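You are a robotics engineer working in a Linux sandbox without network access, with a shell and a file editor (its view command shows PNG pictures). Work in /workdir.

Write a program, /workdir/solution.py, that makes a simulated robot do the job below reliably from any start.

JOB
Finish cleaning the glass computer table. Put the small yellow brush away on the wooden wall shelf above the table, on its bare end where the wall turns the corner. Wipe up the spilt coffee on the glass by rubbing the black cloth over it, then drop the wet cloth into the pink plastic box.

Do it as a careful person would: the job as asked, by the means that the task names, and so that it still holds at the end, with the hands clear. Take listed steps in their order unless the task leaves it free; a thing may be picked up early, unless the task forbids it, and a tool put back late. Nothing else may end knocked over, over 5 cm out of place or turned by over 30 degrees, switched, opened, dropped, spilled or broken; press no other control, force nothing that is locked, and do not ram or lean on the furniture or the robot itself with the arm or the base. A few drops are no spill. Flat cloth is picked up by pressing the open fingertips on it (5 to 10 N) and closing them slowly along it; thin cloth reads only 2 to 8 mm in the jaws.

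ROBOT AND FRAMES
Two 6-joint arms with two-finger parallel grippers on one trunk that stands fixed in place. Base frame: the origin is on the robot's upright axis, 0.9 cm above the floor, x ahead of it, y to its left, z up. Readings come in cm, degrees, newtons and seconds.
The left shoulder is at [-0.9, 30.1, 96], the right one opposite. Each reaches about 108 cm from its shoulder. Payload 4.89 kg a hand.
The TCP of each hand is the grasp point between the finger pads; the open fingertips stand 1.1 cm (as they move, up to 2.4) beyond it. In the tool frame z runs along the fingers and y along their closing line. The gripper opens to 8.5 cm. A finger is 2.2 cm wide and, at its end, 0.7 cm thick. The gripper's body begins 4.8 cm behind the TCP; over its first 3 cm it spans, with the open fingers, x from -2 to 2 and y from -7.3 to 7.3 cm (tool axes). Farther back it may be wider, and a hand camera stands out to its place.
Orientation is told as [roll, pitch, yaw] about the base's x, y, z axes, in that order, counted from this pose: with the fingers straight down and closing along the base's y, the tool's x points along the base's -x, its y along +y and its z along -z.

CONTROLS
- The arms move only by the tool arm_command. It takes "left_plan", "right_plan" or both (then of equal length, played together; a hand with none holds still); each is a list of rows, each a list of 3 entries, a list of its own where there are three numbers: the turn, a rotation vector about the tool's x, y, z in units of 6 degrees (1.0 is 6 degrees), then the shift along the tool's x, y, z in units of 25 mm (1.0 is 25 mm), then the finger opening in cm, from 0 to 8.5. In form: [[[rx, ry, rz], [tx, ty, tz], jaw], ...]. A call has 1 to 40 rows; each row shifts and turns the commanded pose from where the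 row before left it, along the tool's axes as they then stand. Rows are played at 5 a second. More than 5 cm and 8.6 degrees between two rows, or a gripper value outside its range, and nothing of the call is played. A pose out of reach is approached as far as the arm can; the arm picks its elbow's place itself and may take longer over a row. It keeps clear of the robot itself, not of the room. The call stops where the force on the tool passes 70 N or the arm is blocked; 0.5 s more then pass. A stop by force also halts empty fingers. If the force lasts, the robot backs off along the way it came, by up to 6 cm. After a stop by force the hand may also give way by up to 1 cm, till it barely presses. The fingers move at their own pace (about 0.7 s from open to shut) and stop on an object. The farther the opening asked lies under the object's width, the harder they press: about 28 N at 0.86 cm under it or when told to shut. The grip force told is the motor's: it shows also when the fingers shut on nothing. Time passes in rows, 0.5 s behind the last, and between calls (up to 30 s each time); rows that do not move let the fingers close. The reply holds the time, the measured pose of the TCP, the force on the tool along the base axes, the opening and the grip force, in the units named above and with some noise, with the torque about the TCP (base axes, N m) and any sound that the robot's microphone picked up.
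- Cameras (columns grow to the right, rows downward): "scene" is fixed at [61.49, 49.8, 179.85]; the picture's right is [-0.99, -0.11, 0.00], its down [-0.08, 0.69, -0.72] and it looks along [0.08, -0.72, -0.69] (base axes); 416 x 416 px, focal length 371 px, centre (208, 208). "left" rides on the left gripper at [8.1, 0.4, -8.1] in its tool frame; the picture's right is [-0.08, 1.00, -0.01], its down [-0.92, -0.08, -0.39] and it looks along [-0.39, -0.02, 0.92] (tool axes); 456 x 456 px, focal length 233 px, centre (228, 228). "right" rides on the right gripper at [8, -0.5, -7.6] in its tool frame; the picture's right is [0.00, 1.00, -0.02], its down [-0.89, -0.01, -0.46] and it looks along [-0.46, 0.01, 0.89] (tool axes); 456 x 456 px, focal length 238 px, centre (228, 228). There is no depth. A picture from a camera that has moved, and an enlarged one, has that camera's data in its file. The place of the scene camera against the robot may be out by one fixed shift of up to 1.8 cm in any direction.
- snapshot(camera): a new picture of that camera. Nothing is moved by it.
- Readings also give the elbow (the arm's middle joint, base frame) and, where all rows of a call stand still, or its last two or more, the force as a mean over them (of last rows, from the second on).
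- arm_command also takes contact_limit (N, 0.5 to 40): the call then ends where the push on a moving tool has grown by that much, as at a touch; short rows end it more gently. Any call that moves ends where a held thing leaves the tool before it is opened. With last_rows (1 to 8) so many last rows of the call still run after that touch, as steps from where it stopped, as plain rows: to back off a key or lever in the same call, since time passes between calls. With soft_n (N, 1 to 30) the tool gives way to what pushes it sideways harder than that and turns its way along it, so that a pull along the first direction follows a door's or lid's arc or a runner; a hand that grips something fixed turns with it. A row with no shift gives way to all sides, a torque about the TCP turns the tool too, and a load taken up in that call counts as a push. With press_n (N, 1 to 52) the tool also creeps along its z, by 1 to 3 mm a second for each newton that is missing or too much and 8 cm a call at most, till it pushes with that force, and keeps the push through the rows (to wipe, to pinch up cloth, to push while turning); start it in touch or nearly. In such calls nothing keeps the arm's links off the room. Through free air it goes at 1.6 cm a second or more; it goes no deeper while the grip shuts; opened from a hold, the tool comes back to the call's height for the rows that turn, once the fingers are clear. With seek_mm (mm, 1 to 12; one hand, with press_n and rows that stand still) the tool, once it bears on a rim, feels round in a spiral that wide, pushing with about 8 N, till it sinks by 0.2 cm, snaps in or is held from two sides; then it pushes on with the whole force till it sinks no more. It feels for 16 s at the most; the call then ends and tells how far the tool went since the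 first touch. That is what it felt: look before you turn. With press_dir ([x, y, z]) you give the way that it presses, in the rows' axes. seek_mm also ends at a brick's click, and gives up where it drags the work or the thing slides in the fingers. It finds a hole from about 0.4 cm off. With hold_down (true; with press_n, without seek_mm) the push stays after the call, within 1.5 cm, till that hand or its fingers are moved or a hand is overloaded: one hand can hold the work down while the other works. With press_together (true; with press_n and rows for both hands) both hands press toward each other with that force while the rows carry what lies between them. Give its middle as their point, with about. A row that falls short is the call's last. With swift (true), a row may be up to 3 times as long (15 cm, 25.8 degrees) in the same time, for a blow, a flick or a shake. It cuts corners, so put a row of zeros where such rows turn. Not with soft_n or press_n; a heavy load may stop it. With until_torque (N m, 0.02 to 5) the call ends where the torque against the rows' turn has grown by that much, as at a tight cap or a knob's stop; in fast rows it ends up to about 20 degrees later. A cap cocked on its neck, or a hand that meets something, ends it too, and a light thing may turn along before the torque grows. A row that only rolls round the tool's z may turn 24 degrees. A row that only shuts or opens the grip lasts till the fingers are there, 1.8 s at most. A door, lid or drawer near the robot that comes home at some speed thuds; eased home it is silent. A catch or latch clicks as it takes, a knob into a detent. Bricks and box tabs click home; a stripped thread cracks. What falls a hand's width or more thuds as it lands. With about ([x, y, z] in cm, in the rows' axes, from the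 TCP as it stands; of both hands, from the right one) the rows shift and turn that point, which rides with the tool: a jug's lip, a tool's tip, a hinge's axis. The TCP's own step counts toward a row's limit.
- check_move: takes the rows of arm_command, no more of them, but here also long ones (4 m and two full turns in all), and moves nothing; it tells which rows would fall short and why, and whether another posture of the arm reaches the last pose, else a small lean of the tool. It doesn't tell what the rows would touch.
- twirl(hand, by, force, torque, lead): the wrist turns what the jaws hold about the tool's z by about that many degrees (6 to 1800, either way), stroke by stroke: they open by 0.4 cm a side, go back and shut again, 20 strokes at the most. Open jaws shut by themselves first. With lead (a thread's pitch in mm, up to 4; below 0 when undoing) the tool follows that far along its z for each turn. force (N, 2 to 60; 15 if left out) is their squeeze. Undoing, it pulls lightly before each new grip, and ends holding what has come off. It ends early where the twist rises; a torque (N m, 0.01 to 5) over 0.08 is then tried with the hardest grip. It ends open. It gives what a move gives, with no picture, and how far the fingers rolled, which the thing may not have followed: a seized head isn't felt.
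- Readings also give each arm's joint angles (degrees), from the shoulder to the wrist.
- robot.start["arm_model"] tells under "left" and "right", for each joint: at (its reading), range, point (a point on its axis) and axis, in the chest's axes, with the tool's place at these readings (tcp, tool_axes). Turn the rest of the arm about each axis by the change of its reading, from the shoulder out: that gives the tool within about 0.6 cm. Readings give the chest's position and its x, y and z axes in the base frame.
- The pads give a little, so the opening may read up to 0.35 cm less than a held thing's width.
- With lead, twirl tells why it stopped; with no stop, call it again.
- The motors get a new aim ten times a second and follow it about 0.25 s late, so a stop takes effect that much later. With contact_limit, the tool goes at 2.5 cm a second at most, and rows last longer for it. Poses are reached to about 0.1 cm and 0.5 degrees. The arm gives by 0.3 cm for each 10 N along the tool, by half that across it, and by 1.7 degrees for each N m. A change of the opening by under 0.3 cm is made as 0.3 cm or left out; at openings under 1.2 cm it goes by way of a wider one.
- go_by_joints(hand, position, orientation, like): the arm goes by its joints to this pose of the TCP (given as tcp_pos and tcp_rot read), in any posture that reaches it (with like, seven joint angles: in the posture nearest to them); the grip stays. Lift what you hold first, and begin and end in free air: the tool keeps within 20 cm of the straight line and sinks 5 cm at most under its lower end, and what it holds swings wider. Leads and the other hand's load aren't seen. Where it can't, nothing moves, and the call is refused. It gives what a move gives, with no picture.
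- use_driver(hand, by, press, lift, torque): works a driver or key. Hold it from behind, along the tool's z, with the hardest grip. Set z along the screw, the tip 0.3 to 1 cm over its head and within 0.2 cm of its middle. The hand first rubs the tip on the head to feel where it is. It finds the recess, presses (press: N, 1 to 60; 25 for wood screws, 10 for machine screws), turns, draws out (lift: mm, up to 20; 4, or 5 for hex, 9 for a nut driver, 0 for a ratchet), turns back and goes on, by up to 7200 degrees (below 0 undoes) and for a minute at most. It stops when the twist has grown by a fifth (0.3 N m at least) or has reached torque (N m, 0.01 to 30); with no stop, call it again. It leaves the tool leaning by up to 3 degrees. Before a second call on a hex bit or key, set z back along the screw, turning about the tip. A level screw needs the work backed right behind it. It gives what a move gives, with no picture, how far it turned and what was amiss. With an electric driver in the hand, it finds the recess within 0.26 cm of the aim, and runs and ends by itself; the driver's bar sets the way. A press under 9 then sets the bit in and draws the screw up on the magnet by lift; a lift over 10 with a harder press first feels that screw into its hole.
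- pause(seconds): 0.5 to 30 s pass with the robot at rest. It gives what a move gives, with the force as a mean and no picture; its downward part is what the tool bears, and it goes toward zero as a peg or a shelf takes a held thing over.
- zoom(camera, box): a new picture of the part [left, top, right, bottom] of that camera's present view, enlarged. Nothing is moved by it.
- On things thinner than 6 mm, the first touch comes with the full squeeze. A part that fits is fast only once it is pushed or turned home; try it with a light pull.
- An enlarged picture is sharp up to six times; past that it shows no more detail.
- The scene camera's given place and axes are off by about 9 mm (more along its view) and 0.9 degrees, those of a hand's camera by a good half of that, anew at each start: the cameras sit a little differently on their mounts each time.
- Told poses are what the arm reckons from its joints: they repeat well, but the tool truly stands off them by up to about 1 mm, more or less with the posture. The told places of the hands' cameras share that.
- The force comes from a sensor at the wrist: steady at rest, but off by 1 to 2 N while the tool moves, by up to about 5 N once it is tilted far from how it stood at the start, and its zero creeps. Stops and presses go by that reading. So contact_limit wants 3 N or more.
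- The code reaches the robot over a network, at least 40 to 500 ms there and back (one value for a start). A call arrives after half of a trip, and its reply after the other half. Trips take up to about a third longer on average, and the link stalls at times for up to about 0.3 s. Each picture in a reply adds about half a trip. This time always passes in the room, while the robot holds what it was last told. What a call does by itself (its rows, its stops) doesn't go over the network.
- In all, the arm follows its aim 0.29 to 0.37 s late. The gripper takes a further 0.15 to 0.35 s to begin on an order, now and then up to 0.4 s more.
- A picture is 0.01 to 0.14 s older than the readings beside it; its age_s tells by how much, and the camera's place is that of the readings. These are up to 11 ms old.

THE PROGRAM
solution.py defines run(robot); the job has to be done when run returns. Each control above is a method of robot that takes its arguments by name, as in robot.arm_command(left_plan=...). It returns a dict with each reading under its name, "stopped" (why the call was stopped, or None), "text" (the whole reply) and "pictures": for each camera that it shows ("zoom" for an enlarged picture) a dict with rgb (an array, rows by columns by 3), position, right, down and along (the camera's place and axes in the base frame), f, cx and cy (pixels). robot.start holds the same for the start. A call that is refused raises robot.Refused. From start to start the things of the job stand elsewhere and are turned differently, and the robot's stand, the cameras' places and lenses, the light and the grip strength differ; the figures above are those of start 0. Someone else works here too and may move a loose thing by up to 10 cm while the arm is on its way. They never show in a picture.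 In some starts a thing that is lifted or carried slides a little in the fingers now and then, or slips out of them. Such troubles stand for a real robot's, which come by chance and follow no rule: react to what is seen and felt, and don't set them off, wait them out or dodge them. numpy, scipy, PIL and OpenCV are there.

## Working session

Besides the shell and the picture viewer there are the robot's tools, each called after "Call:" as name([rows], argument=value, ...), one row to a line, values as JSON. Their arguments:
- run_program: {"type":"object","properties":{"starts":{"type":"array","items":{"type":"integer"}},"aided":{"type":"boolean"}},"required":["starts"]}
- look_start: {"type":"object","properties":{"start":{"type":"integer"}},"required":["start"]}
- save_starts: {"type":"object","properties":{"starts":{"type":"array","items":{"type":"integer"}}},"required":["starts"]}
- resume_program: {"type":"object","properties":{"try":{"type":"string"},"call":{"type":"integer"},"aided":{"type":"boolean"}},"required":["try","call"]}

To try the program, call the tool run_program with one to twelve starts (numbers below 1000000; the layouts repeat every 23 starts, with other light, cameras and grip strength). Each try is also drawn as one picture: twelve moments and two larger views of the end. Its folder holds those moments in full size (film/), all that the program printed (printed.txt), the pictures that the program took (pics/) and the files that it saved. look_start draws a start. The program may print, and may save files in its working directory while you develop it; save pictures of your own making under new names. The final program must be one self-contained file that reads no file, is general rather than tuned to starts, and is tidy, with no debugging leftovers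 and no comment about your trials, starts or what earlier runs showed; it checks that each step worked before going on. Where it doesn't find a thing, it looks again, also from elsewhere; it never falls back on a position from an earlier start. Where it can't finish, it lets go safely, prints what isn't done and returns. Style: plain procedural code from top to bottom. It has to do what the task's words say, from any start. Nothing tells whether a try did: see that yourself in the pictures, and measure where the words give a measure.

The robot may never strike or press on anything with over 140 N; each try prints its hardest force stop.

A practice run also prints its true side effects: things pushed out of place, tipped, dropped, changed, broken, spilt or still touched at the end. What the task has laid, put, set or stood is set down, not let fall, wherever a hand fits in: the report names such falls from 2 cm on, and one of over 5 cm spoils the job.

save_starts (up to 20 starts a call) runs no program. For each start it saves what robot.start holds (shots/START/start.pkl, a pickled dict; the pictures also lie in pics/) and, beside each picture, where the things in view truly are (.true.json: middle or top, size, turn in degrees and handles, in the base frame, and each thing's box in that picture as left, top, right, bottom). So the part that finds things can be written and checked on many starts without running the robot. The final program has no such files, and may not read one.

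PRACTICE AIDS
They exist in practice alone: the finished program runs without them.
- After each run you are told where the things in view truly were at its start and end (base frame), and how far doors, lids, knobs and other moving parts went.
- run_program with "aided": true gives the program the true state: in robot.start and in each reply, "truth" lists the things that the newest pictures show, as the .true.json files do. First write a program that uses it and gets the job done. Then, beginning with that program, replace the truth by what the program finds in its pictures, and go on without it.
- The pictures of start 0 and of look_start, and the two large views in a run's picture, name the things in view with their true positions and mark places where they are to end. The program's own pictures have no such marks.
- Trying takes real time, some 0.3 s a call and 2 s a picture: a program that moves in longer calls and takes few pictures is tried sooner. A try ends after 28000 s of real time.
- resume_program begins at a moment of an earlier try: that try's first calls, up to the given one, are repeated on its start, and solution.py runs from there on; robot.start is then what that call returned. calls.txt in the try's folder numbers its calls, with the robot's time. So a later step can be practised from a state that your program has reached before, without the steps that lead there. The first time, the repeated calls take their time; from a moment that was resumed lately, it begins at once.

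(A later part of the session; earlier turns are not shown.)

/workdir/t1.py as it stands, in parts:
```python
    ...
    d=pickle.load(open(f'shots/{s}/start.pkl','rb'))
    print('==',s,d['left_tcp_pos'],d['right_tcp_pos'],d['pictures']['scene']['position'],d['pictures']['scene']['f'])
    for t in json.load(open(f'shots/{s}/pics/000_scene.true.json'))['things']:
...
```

View /workdir/pics/m_scene0.png

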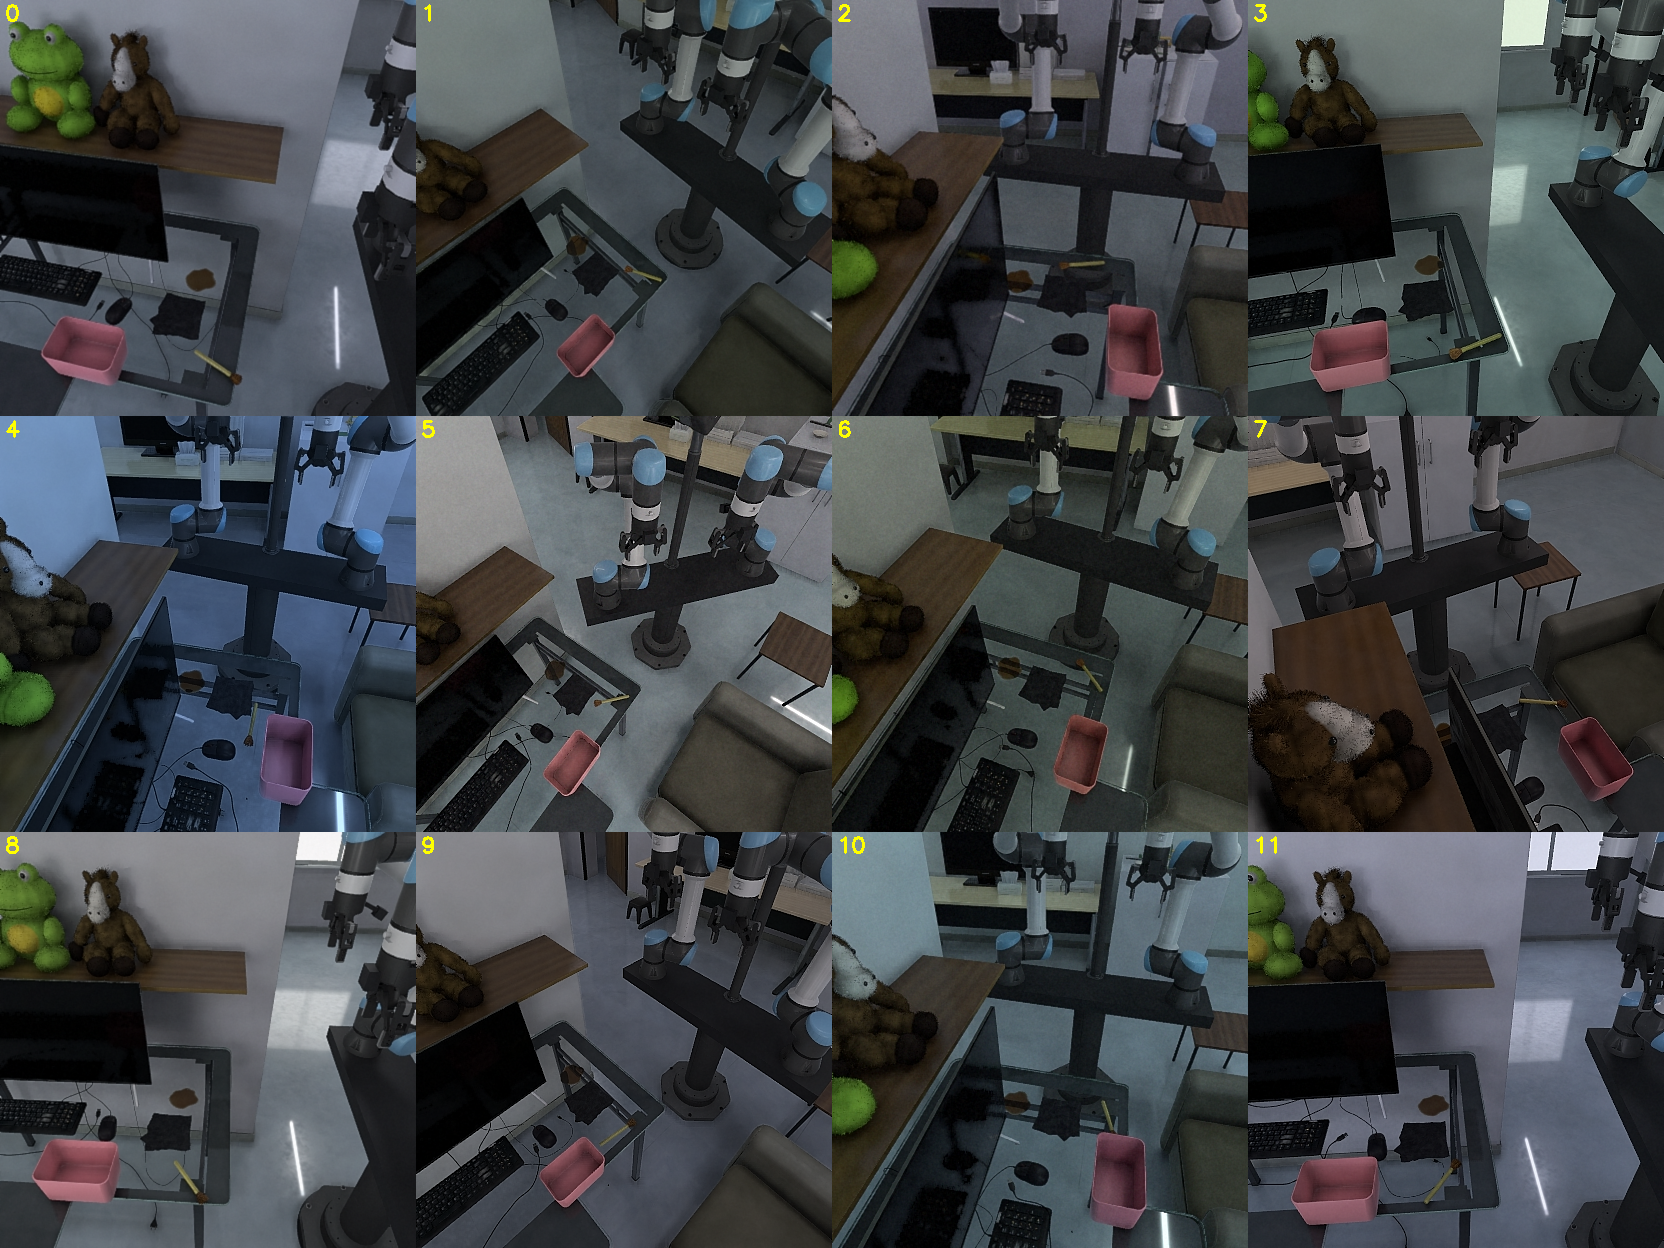

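View /workdir/pics/m_scene1.png

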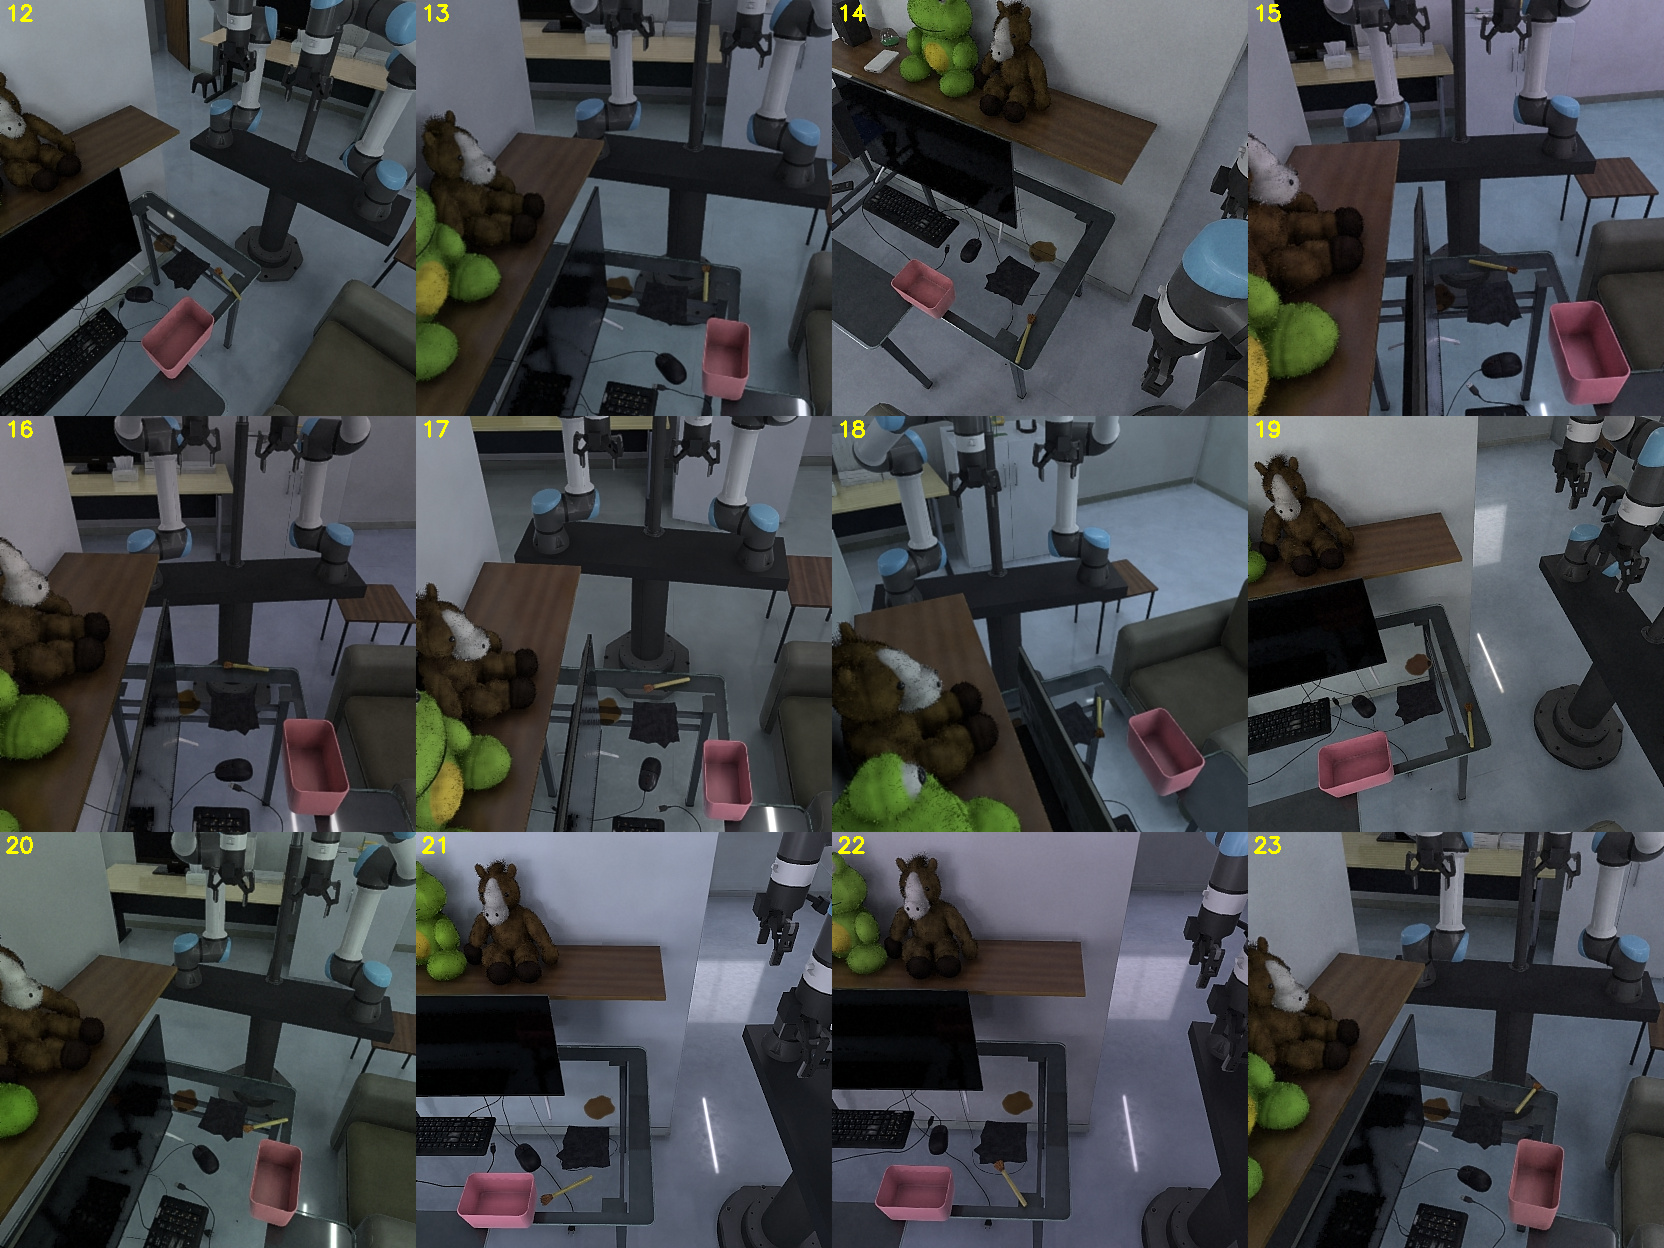

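View /workdir/pics/m_right0.png

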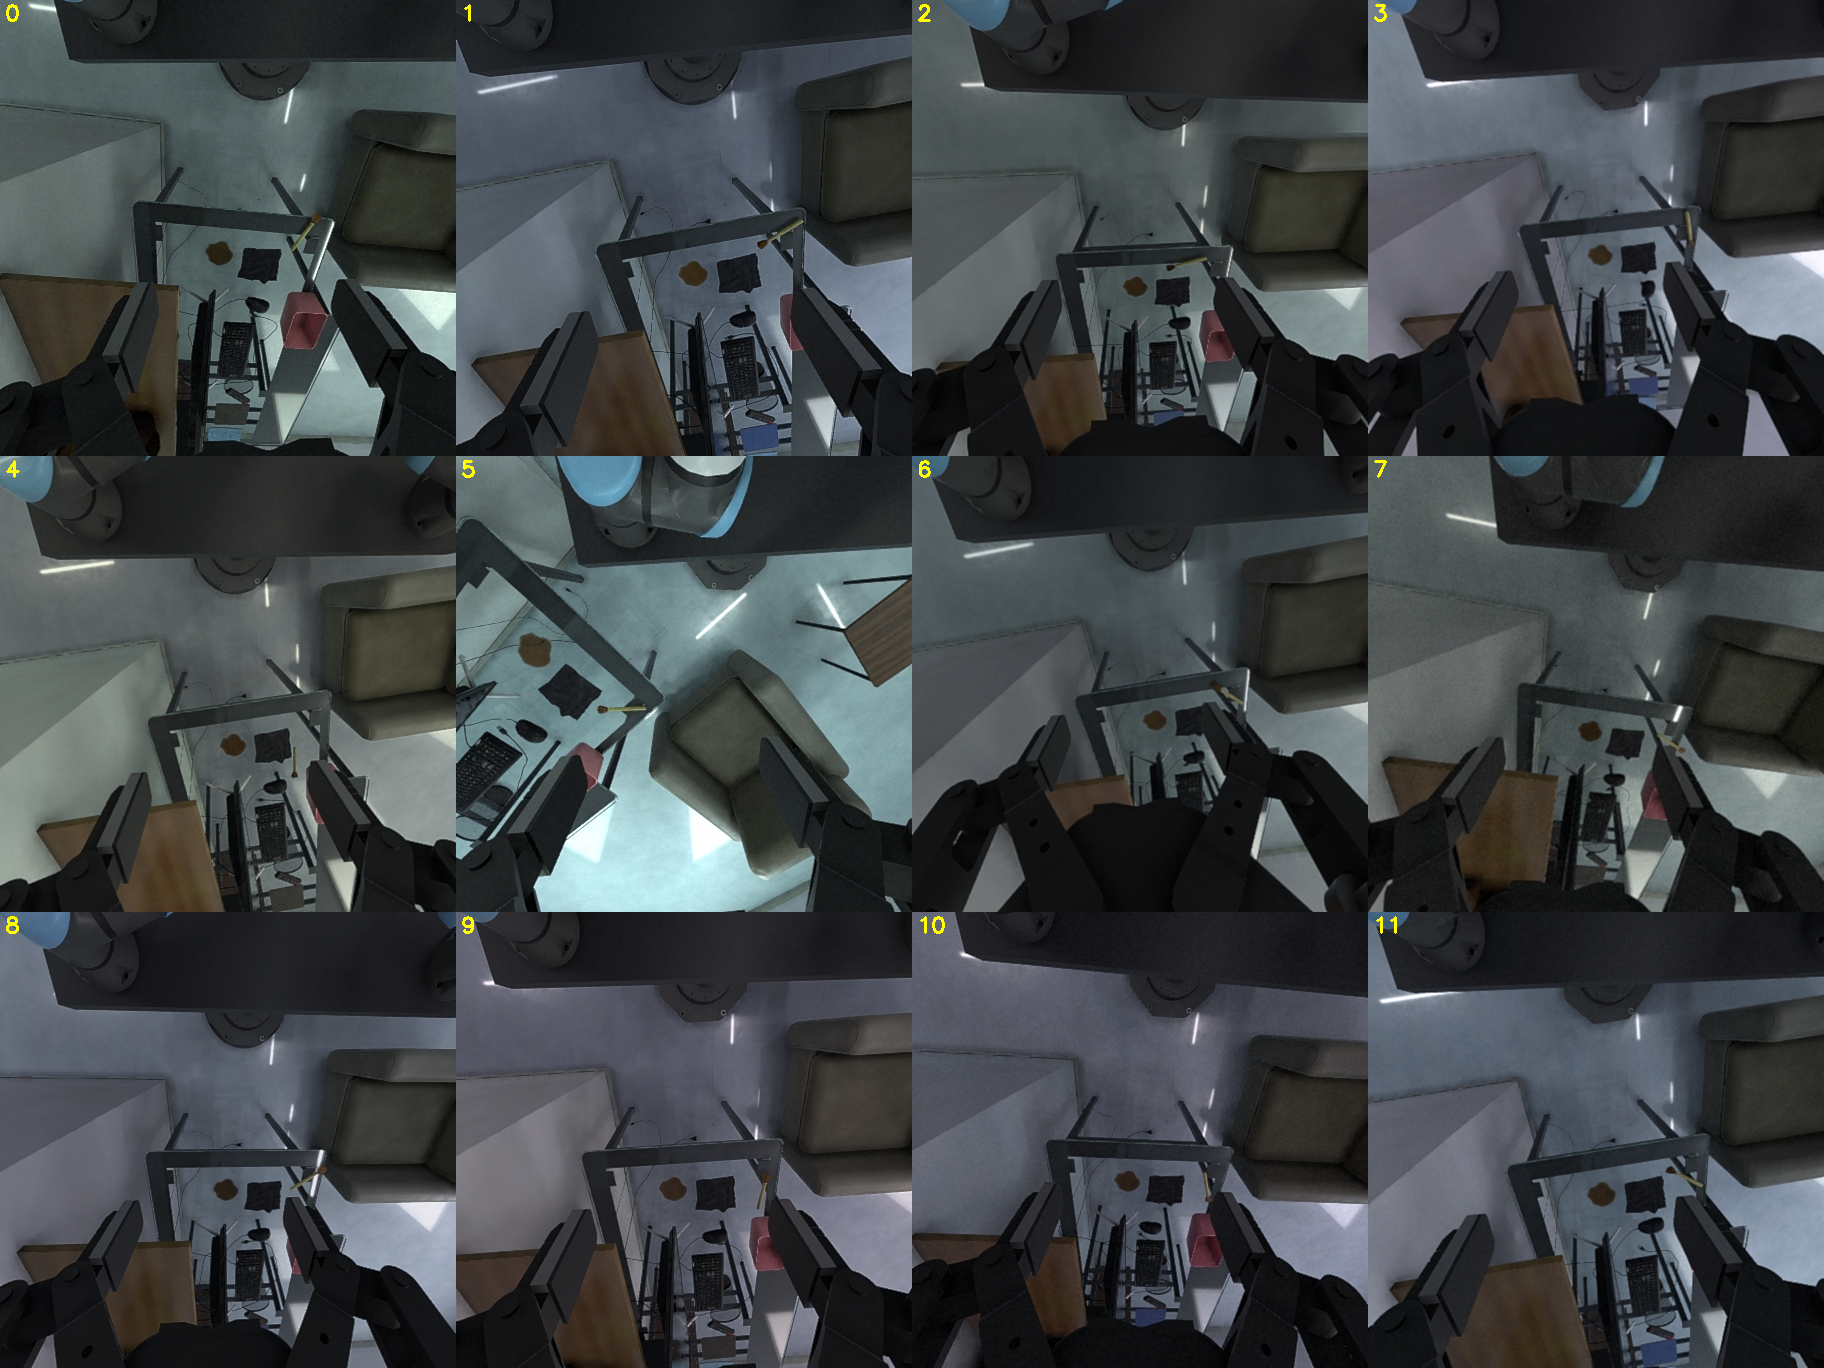

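```bash
cd /workdir; cat > t2.py <<'E'
import pickle, json, numpy as np, cv2
# room frame: origin shelf goal, x along shelf away from its end
for s in range(23):
    T={t['name']:t for t in json.load(open(f'shots/{s}/pics/000_scene.true.json'))['things']}
    sh=T['wooden wall shelf']; a=np.radians(sh['yaw']-180); o=np.array(sh['top'])
    R=np.array([[np.cos(a),-np.sin(a),0],[np.sin(a),np.cos(a),0],[0,0,1]])
    f=lambda p:np.round(R.T@(np.array(p)-o),1)
    print(s,(sh['yaw']%360-180),'robot',f([0,0,0]),'brush',f(T['small yellow brush']['centre']),round((T['small yellow brush']['yaw']-sh['yaw'])%360-180),'cloth',f(T['black cleaning cloth']['centre']),'box',f(T['pink plastic box']['centre']))
E
python3 t2.py
```

```text
0 -7.0 robot [ -70.6   35.8 -115.2] brush [ -6.   48.5 -40.5] 159 cloth [  7.4  36.4 -41.1] box [ 27.8  55.4 -35.5]
1 5.0 robot [ -72.5   39.3 -115.9] brush [ -6.5  52.1 -40.5] -65 cloth [  7.4  36.4 -41. ] box [ 27.9  55.3 -36. ]
2 3.0 robot [ -76.4   44.3 -115.9] brush [ -6.8  42.6 -40.5] -75 cloth [  7.7  36.3 -41. ] box [ 28.2  55.2 -35.5]
3 3.0 robot [ -70.3   40.5 -116.2] brush [ -5.7  55.  -40.4] 12 cloth [  7.3  36.5 -41. ] box [ 27.6  55.5 -35.9]
4 6.0 robot [ -73.9   38.5 -115.2] brush [ 14.9  44.8 -40.5] -1 cloth [  7.3  36.4 -41.1] box [ 28.7  55.2 -35.3]
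5 -52.0 robot [ -77.2   38.1 -116.4] brush [ -1.3  52.1 -40.5] -41 cloth [  7.4  36.4 -41.1] box [ 27.8  55.3 -35.6]
6 5.0 robot [ -74.4   37.1 -115.9] brush [ -2.   52.  -40.5] -131 cloth [  7.5  36.4 -41.1] box [ 27.8  55.3 -35.6]
7 -6.0 robot [ -75.9   41.3 -116.5] brush [  3.1  53.5 -40.5] 63 cloth [  7.4  36.5 -41.1] box [ 27.8  55.5 -35.8]
8 0.0 robot [ -72.    35.  -115.7] brush [  0.4  51.6 -40.4] 129 cloth [  7.7  36.3 -41. ] box [ 29.2  54.9 -35.3]
9 1.0 robot [ -73.6   41.2 -116.4] brush [  9.   53.3 -40.5] 173 cloth [  7.2  36.5 -41. ] box [ 27.6  55.5 -35.9]
10 1.0 robot [ -76.5   39.2 -117. ] brush [  3.3  51.9 -40.5] 18 cloth [  7.3  36.4 -41. ] box [ 28.7  55.1 -35.2]
11 5.0 robot [ -73.2   40.7 -116.4] brush [  2.9  51.9 -40.5] -127 cloth [  7.4  36.5 -41.1] box [ 27.8  55.4 -35.7]
12 -3.0 robot [ -71.4   36.5 -116.7] brush [  2.3  54.6 -40.5] -106 cloth [  7.7  36.4 -41. ] box [ 29.2  54.9 -35.2]
13 2.0 robot [ -71.4   34.4 -115.9] brush [ -1.6  48.1 -40.5] -176 cloth [  7.2  36.5 -41.1] box [ 27.5  55.5 -36. ]
14 -4.0 robot [ -73.7   46.7 -116. ] brush [ -7.   52.5 -40.5] -77 cloth [  7.6  36.4 -41.1] box [ 28.   55.3 -36. ]
15 1.0 robot [ -76.2   34.5 -115.7] brush [ -7.   37.1 -40.5] 68 cloth [  7.7  36.4 -41. ] box [ 29.3  54.8 -35.2]
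16 -7.0 robot [ -71.2   39.  -116.7] brush [-11.6  42.4 -40.5] -98 cloth [  7.5  36.4 -41. ] box [ 28.9  54.9 -35.2]
17 4.0 robot [ -79.1   33.  -116.8] brush [ -7.7  41.4 -40.4] -71 cloth [  7.7  36.4 -41. ] box [ 28.2  55.2 -35.8]
18 7.0 robot [ -71.4   37.6 -116.7] brush [  6.9  47.5 -40.5] -26 cloth [  7.7  36.3 -41.1] box [ 28.2  55.2 -35.5]
19 4.0 robot [ -77.9   36.4 -115.4] brush [ -7.4  51.7 -40.4] -103 cloth [  7.3  36.5 -41. ] box [ 28.6  55.1 -35.3]
20 2.0 robot [ -69.6   40.9 -117. ] brush [  5.9  51.6 -40.5] -59 cloth [  7.6  36.4 -41.1] box [ 28.   55.3 -35.7]
21 -2.0 robot [ -71.2   38.3 -115.9] brush [ 10.2  48.9 -40.4] 29 cloth [  7.5  36.4 -41. ] box [ 28.   55.3 -36. ]
22 5.0 robot [ -74.5   39.5 -115.4] brush [  2.8  50.7 -40.5] -53 cloth [  7.3  36.4 -41. ] box [ 27.6  55.4 -36. ]
```

```bash
cd /workdir; cat > util.py <<'E'
import pickle, json, numpy as np, cv2
def load(s):
    d=pickle.load(open(f'shots/{s}/start.pkl','rb'))
    T={}
    for c in ['scene','left','right']:
        T.update({t['name']:t for t in json.load(open(f'shots/{s}/pics/000_{c}.true.json'))['things']})
    return d,T
def room(T):
    sh=T['wooden wall shelf']; o=np.array(sh['top'])
    c=np.array(T['black cleaning cloth']['centre'])-o
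    a=np.arctan2(c[1],c[0])-np.arctan2(36.42,7.48)
    a0=np.radians(sh['yaw']%360-180)
    if abs(a-a0)>0.02: a=a0
    R=np.array([[np.cos(a),-np.sin(a),0],[np.sin(a),np.cos(a),0],[0,0,1]])
    return o,R
def proj(p,P):
    d=np.asarray(P,float)-p['position']
    z=d@np.array(p['along'])
    return np.stack([p['cx']+p['f']*(d@np.array(p['right']))/z,p['cy']+p['f']*(d@np.array(p['down']))/z],-1)
def ortho(p,o,R,z,xr,yr,k):
    X,Y=np.meshgrid(np.arange(xr[0],xr[1],1/k),np.arange(yr[1],yr[0],-1/k))
    P=np.stack([X,Y,0*X+z],-1)@R.T+o
    uv=proj(p,P).astype(np.float32)-.5
    return cv2.remap(p['rgb'],uv[...,0],uv[...,1],cv2.INTER_CUBIC)
def grid(ims,n):
    h=max(i.shape[0] for i in ims);w=max(i.shape[1] for i in ims)
    ims=[cv2.copyMakeBorder(i,0,h-i.shape[0],0,w-i.shape[1],0) for i in ims]
    while len(ims)%n: ims.append(0*ims[0])
    return np.vstack([np.hstack(ims[i:i+n]) for i in range(0,len(ims),n)])
E
cat > t3.py <<'E'
from util import *
out=[]
for z in [0,-41.1]:
    ims=[]
    for s in range(40):
        d,T=load(s);o,R=room(T)
        ims.append(ortho(d['pictures']['scene'],o,R,z,(-30,60),(-25,70),8).astype(float))
    ims=np.array(ims); ims[ims.sum(-1)==0]=np.nan
    im=np.nan_to_num(np.nanmedian(ims,0)); im=np.clip(im*2,0,255).astype(np.uint8)[:,:,::-1].copy()
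    for x in range(-30,60,10):
        cv2.putText(im,str(x),((x+30)*8,12),0,.4,(0,255,255))
        for y in range(-20,70,10): cv2.circle(im,((x+30)*8,(70-y)*8),1,(0,255,255),-1)
    for y in range(-20,70,10): cv2.putText(im,str(y),(0,(70-y)*8),0,.4,(0,255,255))
    out.append(im)
cv2.imwrite('pics/o.png',np.hstack(out))
E
python3 t3.py
```

```text
/workdir/t3.py:9: RuntimeWarning: All-NaN slice encountered
  im=np.nan_to_num(np.nanmedian(ims,0)); im=np.clip(im*2,0,255).astype(np.uint8)[:,:,::-1].copy()
```

View /workdir/pics/o.png

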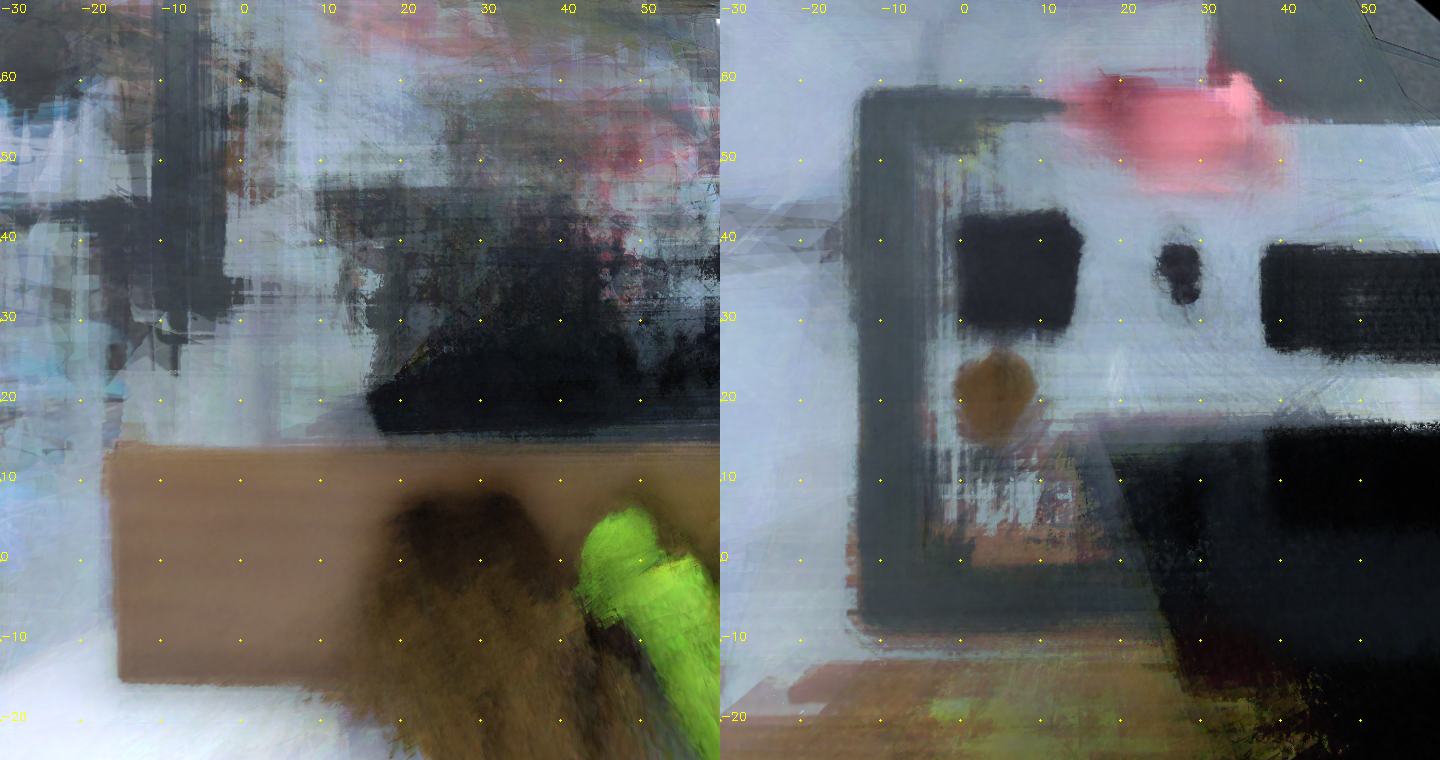

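```bash
cd /workdir; cat > t4.py <<'E'
from util import *
from scipy.spatial.transform import Rotation as Ro
def tri(obs):
    A=np.zeros((3,3));b=np.zeros(3)
    for s,u,v in obs:
        d,T=load(s);o,R=room(T);p=d['pictures']['scene']
        r=np.array(p['along'])+np.array(p['right'])*(u-p['cx'])/p['f']+np.array(p['down'])*(v-p['cy'])/p['f']
        r=R.T@r/np.linalg.norm(r);c=R.T@(p['position']-o)
        M=np.eye(3)-np.outer(r,r);A+=M;b+=M@c
    return np.linalg.solve(A,b).round(1)
print('mon top',tri([(0,157,166),(2,166,176),(3,133,145),(8,140,152),(6,145,190),(17,174,218)]))
print('mon bot',tri([(0,167,261),(2,175,290),(3,146,255),(8,151,251),(6,152,264)]))
R0=np.diag([-1.,1,-1])
def skel(hand,p,R):
    sg=1 if hand=='right' else -1
    base=np.array([6,-42*sg,96.])
    w=p-24.2*R[:,2]; d=w-base
    a=np.arctan2(d[1],d[0])-sg*np.arcsin(13.3/np.hypot(*d[:2]))
    u=np.array([np.cos(a),np.sin(a),0]);n=np.array([-u[1],u[0],0])
    ax=np.cross(R[:,2],n);ax/=np.linalg.norm(ax)
    c=w-10*ax; c0=c-sg*13.3*n
    r=np.linalg.norm(c0-base)
    j6=np.degrees(np.arctan2(R[:,1]@ax,-R[:,0]@ax))
    rr=min(r,81.6); e=(c0-base)/r; k=(42.5**2-39.2**2+rr*rr)/(2*rr)
    el=base+k*e+np.sqrt(42.5**2-k*k)*np.cross(e,n)
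    return r,j6,el,c0,c,w,n*sg
def tool(head,lean):
    # head: direction of camera side (tool x); lean>0: fingers point toward head
    return (Ro.from_euler('z',head+180,degrees=True)*Ro.from_euler('y',lean,degrees=True)).as_matrix()@R0
if __name__=='__main__':
  print(tool(0,30).round(2))
  print(skel('right',np.array([32.95,-20.51,136.96]),R0)[:3],skel('left',np.array([38.03,7.81,131.17]),R0)[:3])
  def boxd(P,lo,hi): return np.linalg.norm(np.maximum(np.maximum(lo-P,P-hi),0),axis=-1).min()
  for s in range(23):
    d,T=load(s);o,R=room(T);yaw=np.degrees(np.arctan2(R[1,0],R[0,0]))
    b=T['small yellow brush'];pb=np.array(b['centre'])+[0,0,1.8]
    def need(hand,p,heads):
        for l in range(0,66,5):
            if min(skel(hand,p,tool(h,l))[0] for h in heads)<79.5: return l
    def bearing(hand,p): return np.degrees(np.arctan2(p[1]-(42 if hand=='left' else -42),p[0]-6))
    pud=o+R@[8,17,-39]; box=o+R@[26,55.3,-27]; cl=o+R@[7.4,36.4,-40]
    cle=[]
    for l in (0,15,25,35):
        p=o+R@[10,17,-39]
        r,j6,el,c0,c,w,n=skel('right',p,tool(bearing('right',p),l))
        P=(np.linspace(el,c0,30)-o)@R
        cle.append(round(boxd(P,np.array([-16,-15,-2.5]),np.array([99,14,0]))-5,1))
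    print(s,'brush R',need('right',pb,[b['yaw'],b['yaw']+180]),'L',need('left',pb,[b['yaw'],b['yaw']+180]),'cloth L',need('left',cl,[bearing('left',cl)]),'pud L',need('left',pud,[bearing('left',pud)]),'box L',need('left',box,[bearing('left',box)]),need('left',box,[yaw]),'R',need('right',box,[yaw]),'clear',list(map(float,cle)))
E
python3 t4.py
```

```text
mon top [15.8 20.   5.4]
mon bot [ 15.9  20.  -32.8]
[[ 0.87 -0.    0.5 ]
 [-0.   -1.   -0.  ]
 [ 0.5   0.   -0.87]]
(np.float64(68.70997399976427), np.float64(15.872291358978458), array([ -3.05372668, -44.57428881, 137.4445783 ])) (np.float64(68.87919639550843), np.float64(-30.37587111811631), array([  5.60226695,  42.2331235 , 138.49749948]))
0 brush R 0 L 0 cloth L 0 pud L 25 box L 25 25 R None clear [-5.0, -3.4, -1.3, 0.4]
1 brush R 0 L 0 cloth L 0 pud L 15 box L 10 10 R None clear [-1.4, 0.8, 3.1, 5.4]
2 brush R 0 L 0 cloth L 5 pud L 40 box L 30 30 R None clear [-0.3, 1.9, 4.3, 6.7]
3 brush R 0 L 0 cloth L 0 pud L 15 box L 10 10 R None clear [-3.1, -0.4, 1.9, 4.1]
4 brush R 35 L 0 cloth L 0 pud L 15 box L 10 10 R None clear [-0.4, 1.5, 3.7, 6.1]
5 brush R 0 L None cloth L None pud L None box L None None R 0 clear [-5.0, -5.0, -3.7, -3.7]
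6 brush R 5 L 0 cloth L 0 pud L 15 box L 15 15 R None clear [-0.1, 1.6, 3.8, 6.1]
7 brush R 0 L 0 cloth L 10 pud L None box L 45 50 R None clear [-3.4, -0.6, 1.8, 4.0]
8 brush R 0 L 0 cloth L 0 pud L 15 box L 15 15 R None clear [-3.4, -1.0, 1.2, 3.2]
9 brush R 15 L 0 cloth L 0 pud L 25 box L 20 20 R None clear [-2.2, 0.4, 2.7, 5.0]
10 brush R 10 L 0 cloth L 0 pud L 30 box L 30 30 R None clear [-0.5, 1.6, 3.9, 6.3]
11 brush R 5 L 0 cloth L 0 pud L 20 box L 15 15 R None clear [-0.9, 1.3, 3.6, 6.0]
12 brush R 0 L 0 cloth L 0 pud L 20 box L 20 25 R None clear [-4.4, -1.7, 0.6, 2.5]
13 brush R 0 L 0 cloth L 0 pud L 10 box L 10 10 R None clear [-2.9, -0.6, 1.7, 3.8]
14 brush R 0 L 0 cloth L 10 pud L None box L 40 40 R None clear [-3.8, -0.7, 1.8, 4.0]
15 brush R 0 L 0 cloth L 0 pud L 20 box L 25 25 R None clear [-0.7, 1.0, 3.1, 5.4]
16 brush R 0 L 0 cloth L 0 pud L 35 box L 30 30 R None clear [-5.0, -2.6, -0.2, 1.6]
17 brush R 0 L 0 cloth L 0 pud L 20 box L 25 25 R None clear [3.8, 3.7, 5.6, 8.0]
18 brush R 20 L 0 cloth L 0 pud L 5 box L 5 5 R None clear [-0.8, 1.1, 3.4, 5.7]
19 brush R 0 L 0 cloth L 0 pud L 20 box L 25 25 R None clear [1.6, 2.7, 4.8, 7.2]
20 brush R 0 L 0 cloth L 0 pud L 15 box L 10 10 R None clear [-3.4, -0.7, 1.7, 3.8]
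21 brush R 5 L 0 cloth L 0 pud L 20 box L 20 20 R None clear [-4.4, -1.7, 0.7, 2.6]
22 brush R None L 0 cloth L 0 pud L 20 box L 15 15 R None clear [-0.4, 1.5, 3.8, 6.2]
```

```bash
cd /workdir; cat > t5.py <<'E'
from util import *
R0=np.diag([-1.,1,-1]);A=[]
for s in range(40):
    d,T=load(s)
    for h in ('left','right'):
        p=d['pictures'][h];A.append(np.r_[R0@(p['position']-np.array(d[h+'_tcp_pos'])),R0@p['along'],p['f']])
A=np.array(A);print(A.min(0).round(2),A.max(0).round(2),A.mean(0).round(2),sep='\n')
E
python3 t5.py
cat > lib0.py <<'E'
import numpy as np, cv2, pickle
from scipy.spatial.transform import Rotation as Rot
DOWN=np.diag([-1.,1,-1]); UP=np.array([0,0,1.])
S={}
def call(name,**k):
    r=getattr(S['robot'],name)(**k)
    if 'left_tcp_pos' in r: S['now']=r
    return r
def pose(h):
    return np.array(S['now'][h+'_tcp_pos']),Rot.from_euler('xyz',S['now'][h+'_tcp_rot'],degrees=True).as_matrix()@DOWN
def tool(head,lean,roll=0):
    return Rot.from_euler('ZYZ',[head,-lean,roll],degrees=True).as_matrix()@DOWN
def rows(p0,R0,way,jaw,step=4.5):
    out=[]
    for p1,R1 in way:
        v=Rot.from_matrix(R0.T@R1).as_rotvec()
        n=int(max(1,np.ceil(np.linalg.norm(p1-p0)/step),np.ceil(np.degrees(np.linalg.norm(v))/8)))
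        for i in range(n):
            R=R0@Rot.from_rotvec(v*i/n).as_matrix()
            out.append([(np.degrees(v)/n/6).tolist(),(R.T@(p1-p0)/n/2.5).tolist(),jaw])
        p0,R0=p1,R1
    return out
def rep(tag,h,r):
    print(tag,r['clock'],r[h+'_tcp_pos'],r[h+'_tcp_rot'],'F',r[h+'_force'],'w',r[h+'_grip_width'],r[h+'_grip_force'],r['stopped'],list(r['pictures']))
def move(h,way,jaw,step=4.5,**k):
    pl=rows(*pose(h),way,jaw,step)
    for i in range(0,len(pl),40):
        r=call('arm_command',**{h+'_plan':pl[i:i+40]},**k)
        rep('move %s'%np.round(way[-1][0],2),h,r)
        if r['stopped']: break
    return r
def proj(p,P):
    d=np.asarray(P,float)-p['position']
    z=d@np.array(p['along'])
    return np.stack([p['cx']+p['f']*(d@np.array(p['right']))/z,p['cy']+p['f']*(d@np.array(p['down']))/z],-1)
def zs(P,r=40):
    u,v=proj(S['robot'].start['pictures']['scene'],P)
    u=np.clip(u,r,416-r);v=np.clip(v,r,416-r)
    return call('zoom',camera='scene',box=[int(u-r),int(v-r),int(u+r),int(v+r)])
E
cat > e1.py <<'E'
def run(robot):
    S['robot']=robot;S['now']=robot.start
    T={t['name']:t for t in robot.start['truth']}
    c=np.array(T['black cleaning cloth']['centre']);h='left'
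    R=tool(-20,0)
    r=move(h,[(c+UP*25,R)],8.5);print(r['text']);print(list(r))
    r=move(h,[(c+UP*3,R)],6)
    r=move(h,[(c-UP*1,R)],6,step=.3,contact_limit=4);print(r['text'])
    r=zs(c+UP*8,60);print(r['text'],{k:v for k,v in r['pictures']['zoom'].items() if k!='rgb'},r['pictures']['zoom']['rgb'].shape,list(r))
    Z=[0,0,0]
    r=call('arm_command',left_plan=[[Z,Z,6]]*4+[[Z,Z,j] for j in np.linspace(5.6,0,14)]+[[Z,Z,0]]*3,press_n=7);rep('close',h,r);print(r['text'])
    zs(c)
    move(h,[(c+UP*18,R)],0);print(S['now']['truth'])
    zs(c+UP*12)
    a=np.radians(-7);o=np.array(T['wooden wall shelf']['top']);M=Rot.from_euler('z',a).as_matrix()
    pud=o+M@[3,22,-41.1]
    R=tool(-45,20)
    move(h,[(pud+UP*12,R)],0)
    move(h,[(pud+UP*1,R)],0,step=.4,contact_limit=4)
    zs(pud)
    move(h,[(pose(h)[0]+M@[d,0,0],R) for d in (0,-4,3,-4,3)],0,step=1,press_n=7)
    print(S['now']['text'])
    zs(pud)
    move(h,[(pose(h)[0]+UP*12,R),(c+UP*20,R)],0)
    zs(pud)
E
cat lib0.py e1.py > solution.py
```

```text
[ 7.39e+00 -7.50e-01 -8.21e+00 -5.10e-01 -6.00e-02  8.60e-01  1.92e+02]
[ 8.69e+00  5.00e-01 -7.22e+00 -3.60e-01  7.00e-02  9.30e-01  2.43e+02]
[ 8.0200e+00 -1.1000e-01 -7.7200e+00 -4.3000e-01  0.0000e+00  9.0000e-01
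  2.1649e+02]
```

Call:
run_program(starts=[0], aided=true)

```text
start 0: the program ran to its end; ended at 37 s after 15 calls; force stops 0; side effects: black cloth is still touched; picture: runs/003_start0/film.png
truly, at the start (base frame, cm): small yellow brush middle [65.7, 4.8, 74.7], turned 152.0 degrees; wooden wall shelf top [65.7, -44.1, 115.2], turned 173.0 degrees; black cleaning cloth middle [77.5, -8.9, 74.1], its own corners [[84.9, -2.2, 74.3], [70.4, -1.8, 74.2], [69.6, -15.0, 74.3], [82.7, -17.2, 74.1]], 100% lying open; pink plastic box middle [100.0, 7.5, 79.7], turned -97.0 degrees
truly, at the end (base frame, cm): small yellow brush middle [65.7, 4.8, 74.7], turned 152.0 degrees; wooden wall shelf top [65.7, -44.1, 115.2], turned 173.0 degrees; black cleaning cloth middle [77.6, -9.4, 90.0], its own corners [[81.5, -11.0, 87.0], [73.5, -6.0, 85.8], [75.6, -7.2, 85.4], [77.0, -11.7, 86.7]], 24% lying open; pink plastic box middle [100.0, 7.5, 79.7], turned -97.0 degrees; right mouse button middle [94.7, -10.6, 76.2], turned to -0.0 degrees (shut 0.0, open 2.0); left mouse button middle [96.8, -11.5, 76.2], turned to -0.0 degrees (shut 0.0, open 2.0); black computer mouse middle [96.8, -8.8, 75.8], turned 155.0 degrees; keyboard usb plug middle [103.5, -9.8, 74.5], turned 164.0 degrees; number pad enter key middle [109.4, -13.1, 75.4], slid to -0.0 (shut 0.0, open 0.2); number pad plus key middle [109.0, -16.8, 75.4], slid to -0.0 (shut 0.0, open 0.2); number pad zero key middle [114.2, -12.6, 75.4], slid to -0.0 (shut 0.0, open 0.2)
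truly, parts that move: right mouse button turns from 0 (shut) to 2 (open) degrees: -0 at the start, -0 to -0 on the way, -0 at the end; left mouse button turns from 0 (shut) to 2 (open) degrees: -0 at the start, -0 to -0 on the way, -0 at the end; number pad enter key slides from 0 (shut) to 2 (open) mm: -0 at the start, -0 to -0 on the way, -0 at the end; number pad plus key slides from 0 (shut) to 2 (open) mm: -0 at the start, -0 to -0 on the way, -0 at the end; number pad zero key slides from 0 (shut) to 2 (open) mm: -0 at the start, -0 to -0 on the way, -0 at the end; backslash key slides from 0 (shut) to 2 (open) mm: -0 at the start, -0 to -0 on the way, -0 at the end; enter key slides from 0 (shut) to 2 (open) mm: -0 at the start, -0 to -0 on the way, -0 at the end; backspace key slides from 0 (shut) to 2 (open) mm: -0 at the start, -0 to -0 on the way, -0 at the end
 'moves': 'slides', 'axis': [0.0, 0.0, -1.0], 'now': -0.0, 'shut_open': [0.0, 0.2]}, {'name': 'number pad plus key', 'centre': [109.0, -16.8, 75.4], 'handles': [[109.0, -16.8, 75.8]], 'moves': 'slides', 'axis': [0.0, 0.0, -1.0], 'now': -0.0, 'shut_open': [0.0, 0.2]}, {'name': 'number pad zero key', 'centre': [114.2, -12.6, 75.4], 'handles': [[114.2, -12.6, 75.8]], 'moves': 'slides', 'axis': [0.0, 0.0, -1.0], 'now': -0.0, 'shut_open': [0.0, 0.2]}, {'name': 'backslash key', 'centre': [117.3, -18.7, 75.4], 'handles': [[117.3, -18.7, 75.8]], 'moves': 'slides', 'axis': [0.0, 0.0, -1.0], 'now': -0.0, 'shut_open': [0.0, 0.2]}, {'name': 'enter key', 'centre': [118.2, -16.9, 75.4], 'handles': [[118.2, -16.9, 75.8]], 'moves': 'slides', 'axis': [0.0, 0.0, -1.0], 'now': -0.0, 'shut_open': [0.0, 0.2]}, {'name': 'backspace key', 'centre': [117.6, -20.6, 75.4], 'handles': [[117.6, -20.6, 75.8]], 'moves': 'slides', 'axis':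 [0.0, 0.0, -1.0], 'now': -0.0, 'shut_open': [0.0, 0.2]}, {'name': 'right shift key', 'centre': [118.9, -15.1, 75.4], 'handles': [[118.9, -15.1, 75.8]], 'moves': 'slides', 'axis': [0.0, 0.0, -1.0], 'now': -0.0, 'shut_open': [0.0, 0.2]}]
move [ 71.36 -22.63  86.1 ] 21.6 [71.41, -22.63, 86.12] [0.2, -19.8, -45.0] F [-1.7, -1.3, -0.6] w 0.24 4.2 None []
move [ 71.36 -22.63  75.1 ] 27.6 [71.43, -22.57, 76.86] [-0.3, -20.2, -45.0] F [-0.9, -1.4, 1.4] w 0.24 4.1 stopped in row 26 (left hand): the force on the tool changed by as much as was asked; the commanded pose now lies on the row's line, as far along as the tool got []
move [ 74.41 -22.94  76.86] 33.9 [74.33, -22.92, 76.89] [-0.1, -19.8, -45.0] F [-1.7, -1.3, 1.4] w 0.24 4.4 None []
clock: 33.9
left_tcp_pos: [74.33, -22.92, 76.89]
left_tcp_rot: [-0.1, -19.8, -45.0]
left_force: [-1.7, -1.3, 1.4]
left_moment: [0.17, -0.17, 0.07]
left_grip_width: 0.24
left_grip_force: 4.4
left_joint angles: [34.4, 68.4, 0.0, 44.6, 132.5, 86.4, -10.0]
left_elbow: [38.19, 19.11, 111.61]
right_tcp_pos: [32.95, -20.51, 136.96]
right_tcp_rot: [0.0, 0.0, 0.0]
right_force: [0.7, 0.0, 0.2]
right_moment: [-0.01, 0.11, -0.01]
right_grip_width: 8.52
right_grip_force: 0.1
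right_joint angles: [15.7, -12.8, 0.0, 65.6, 52.8, 90.0, 15.8]
right_elbow: [-3.28, -43.9, 137.41]
left joints allow a turn about the tool's z of: [160.0, -180.0]
chest position: [-0.01, 0.01, 96.01]
chest axes: [[1.0, 0.0, 0.0], [0.0, 1.0, 0.0], [0.0, 0.0, 1.0]]
move [77.5 -8.9 94.1] 36.4 [77.45, -8.91, 94.1] [0.0, -20.3, -45.0] F [-1.8, -1.6, 0.0] w 0.24 4.2 None []
```

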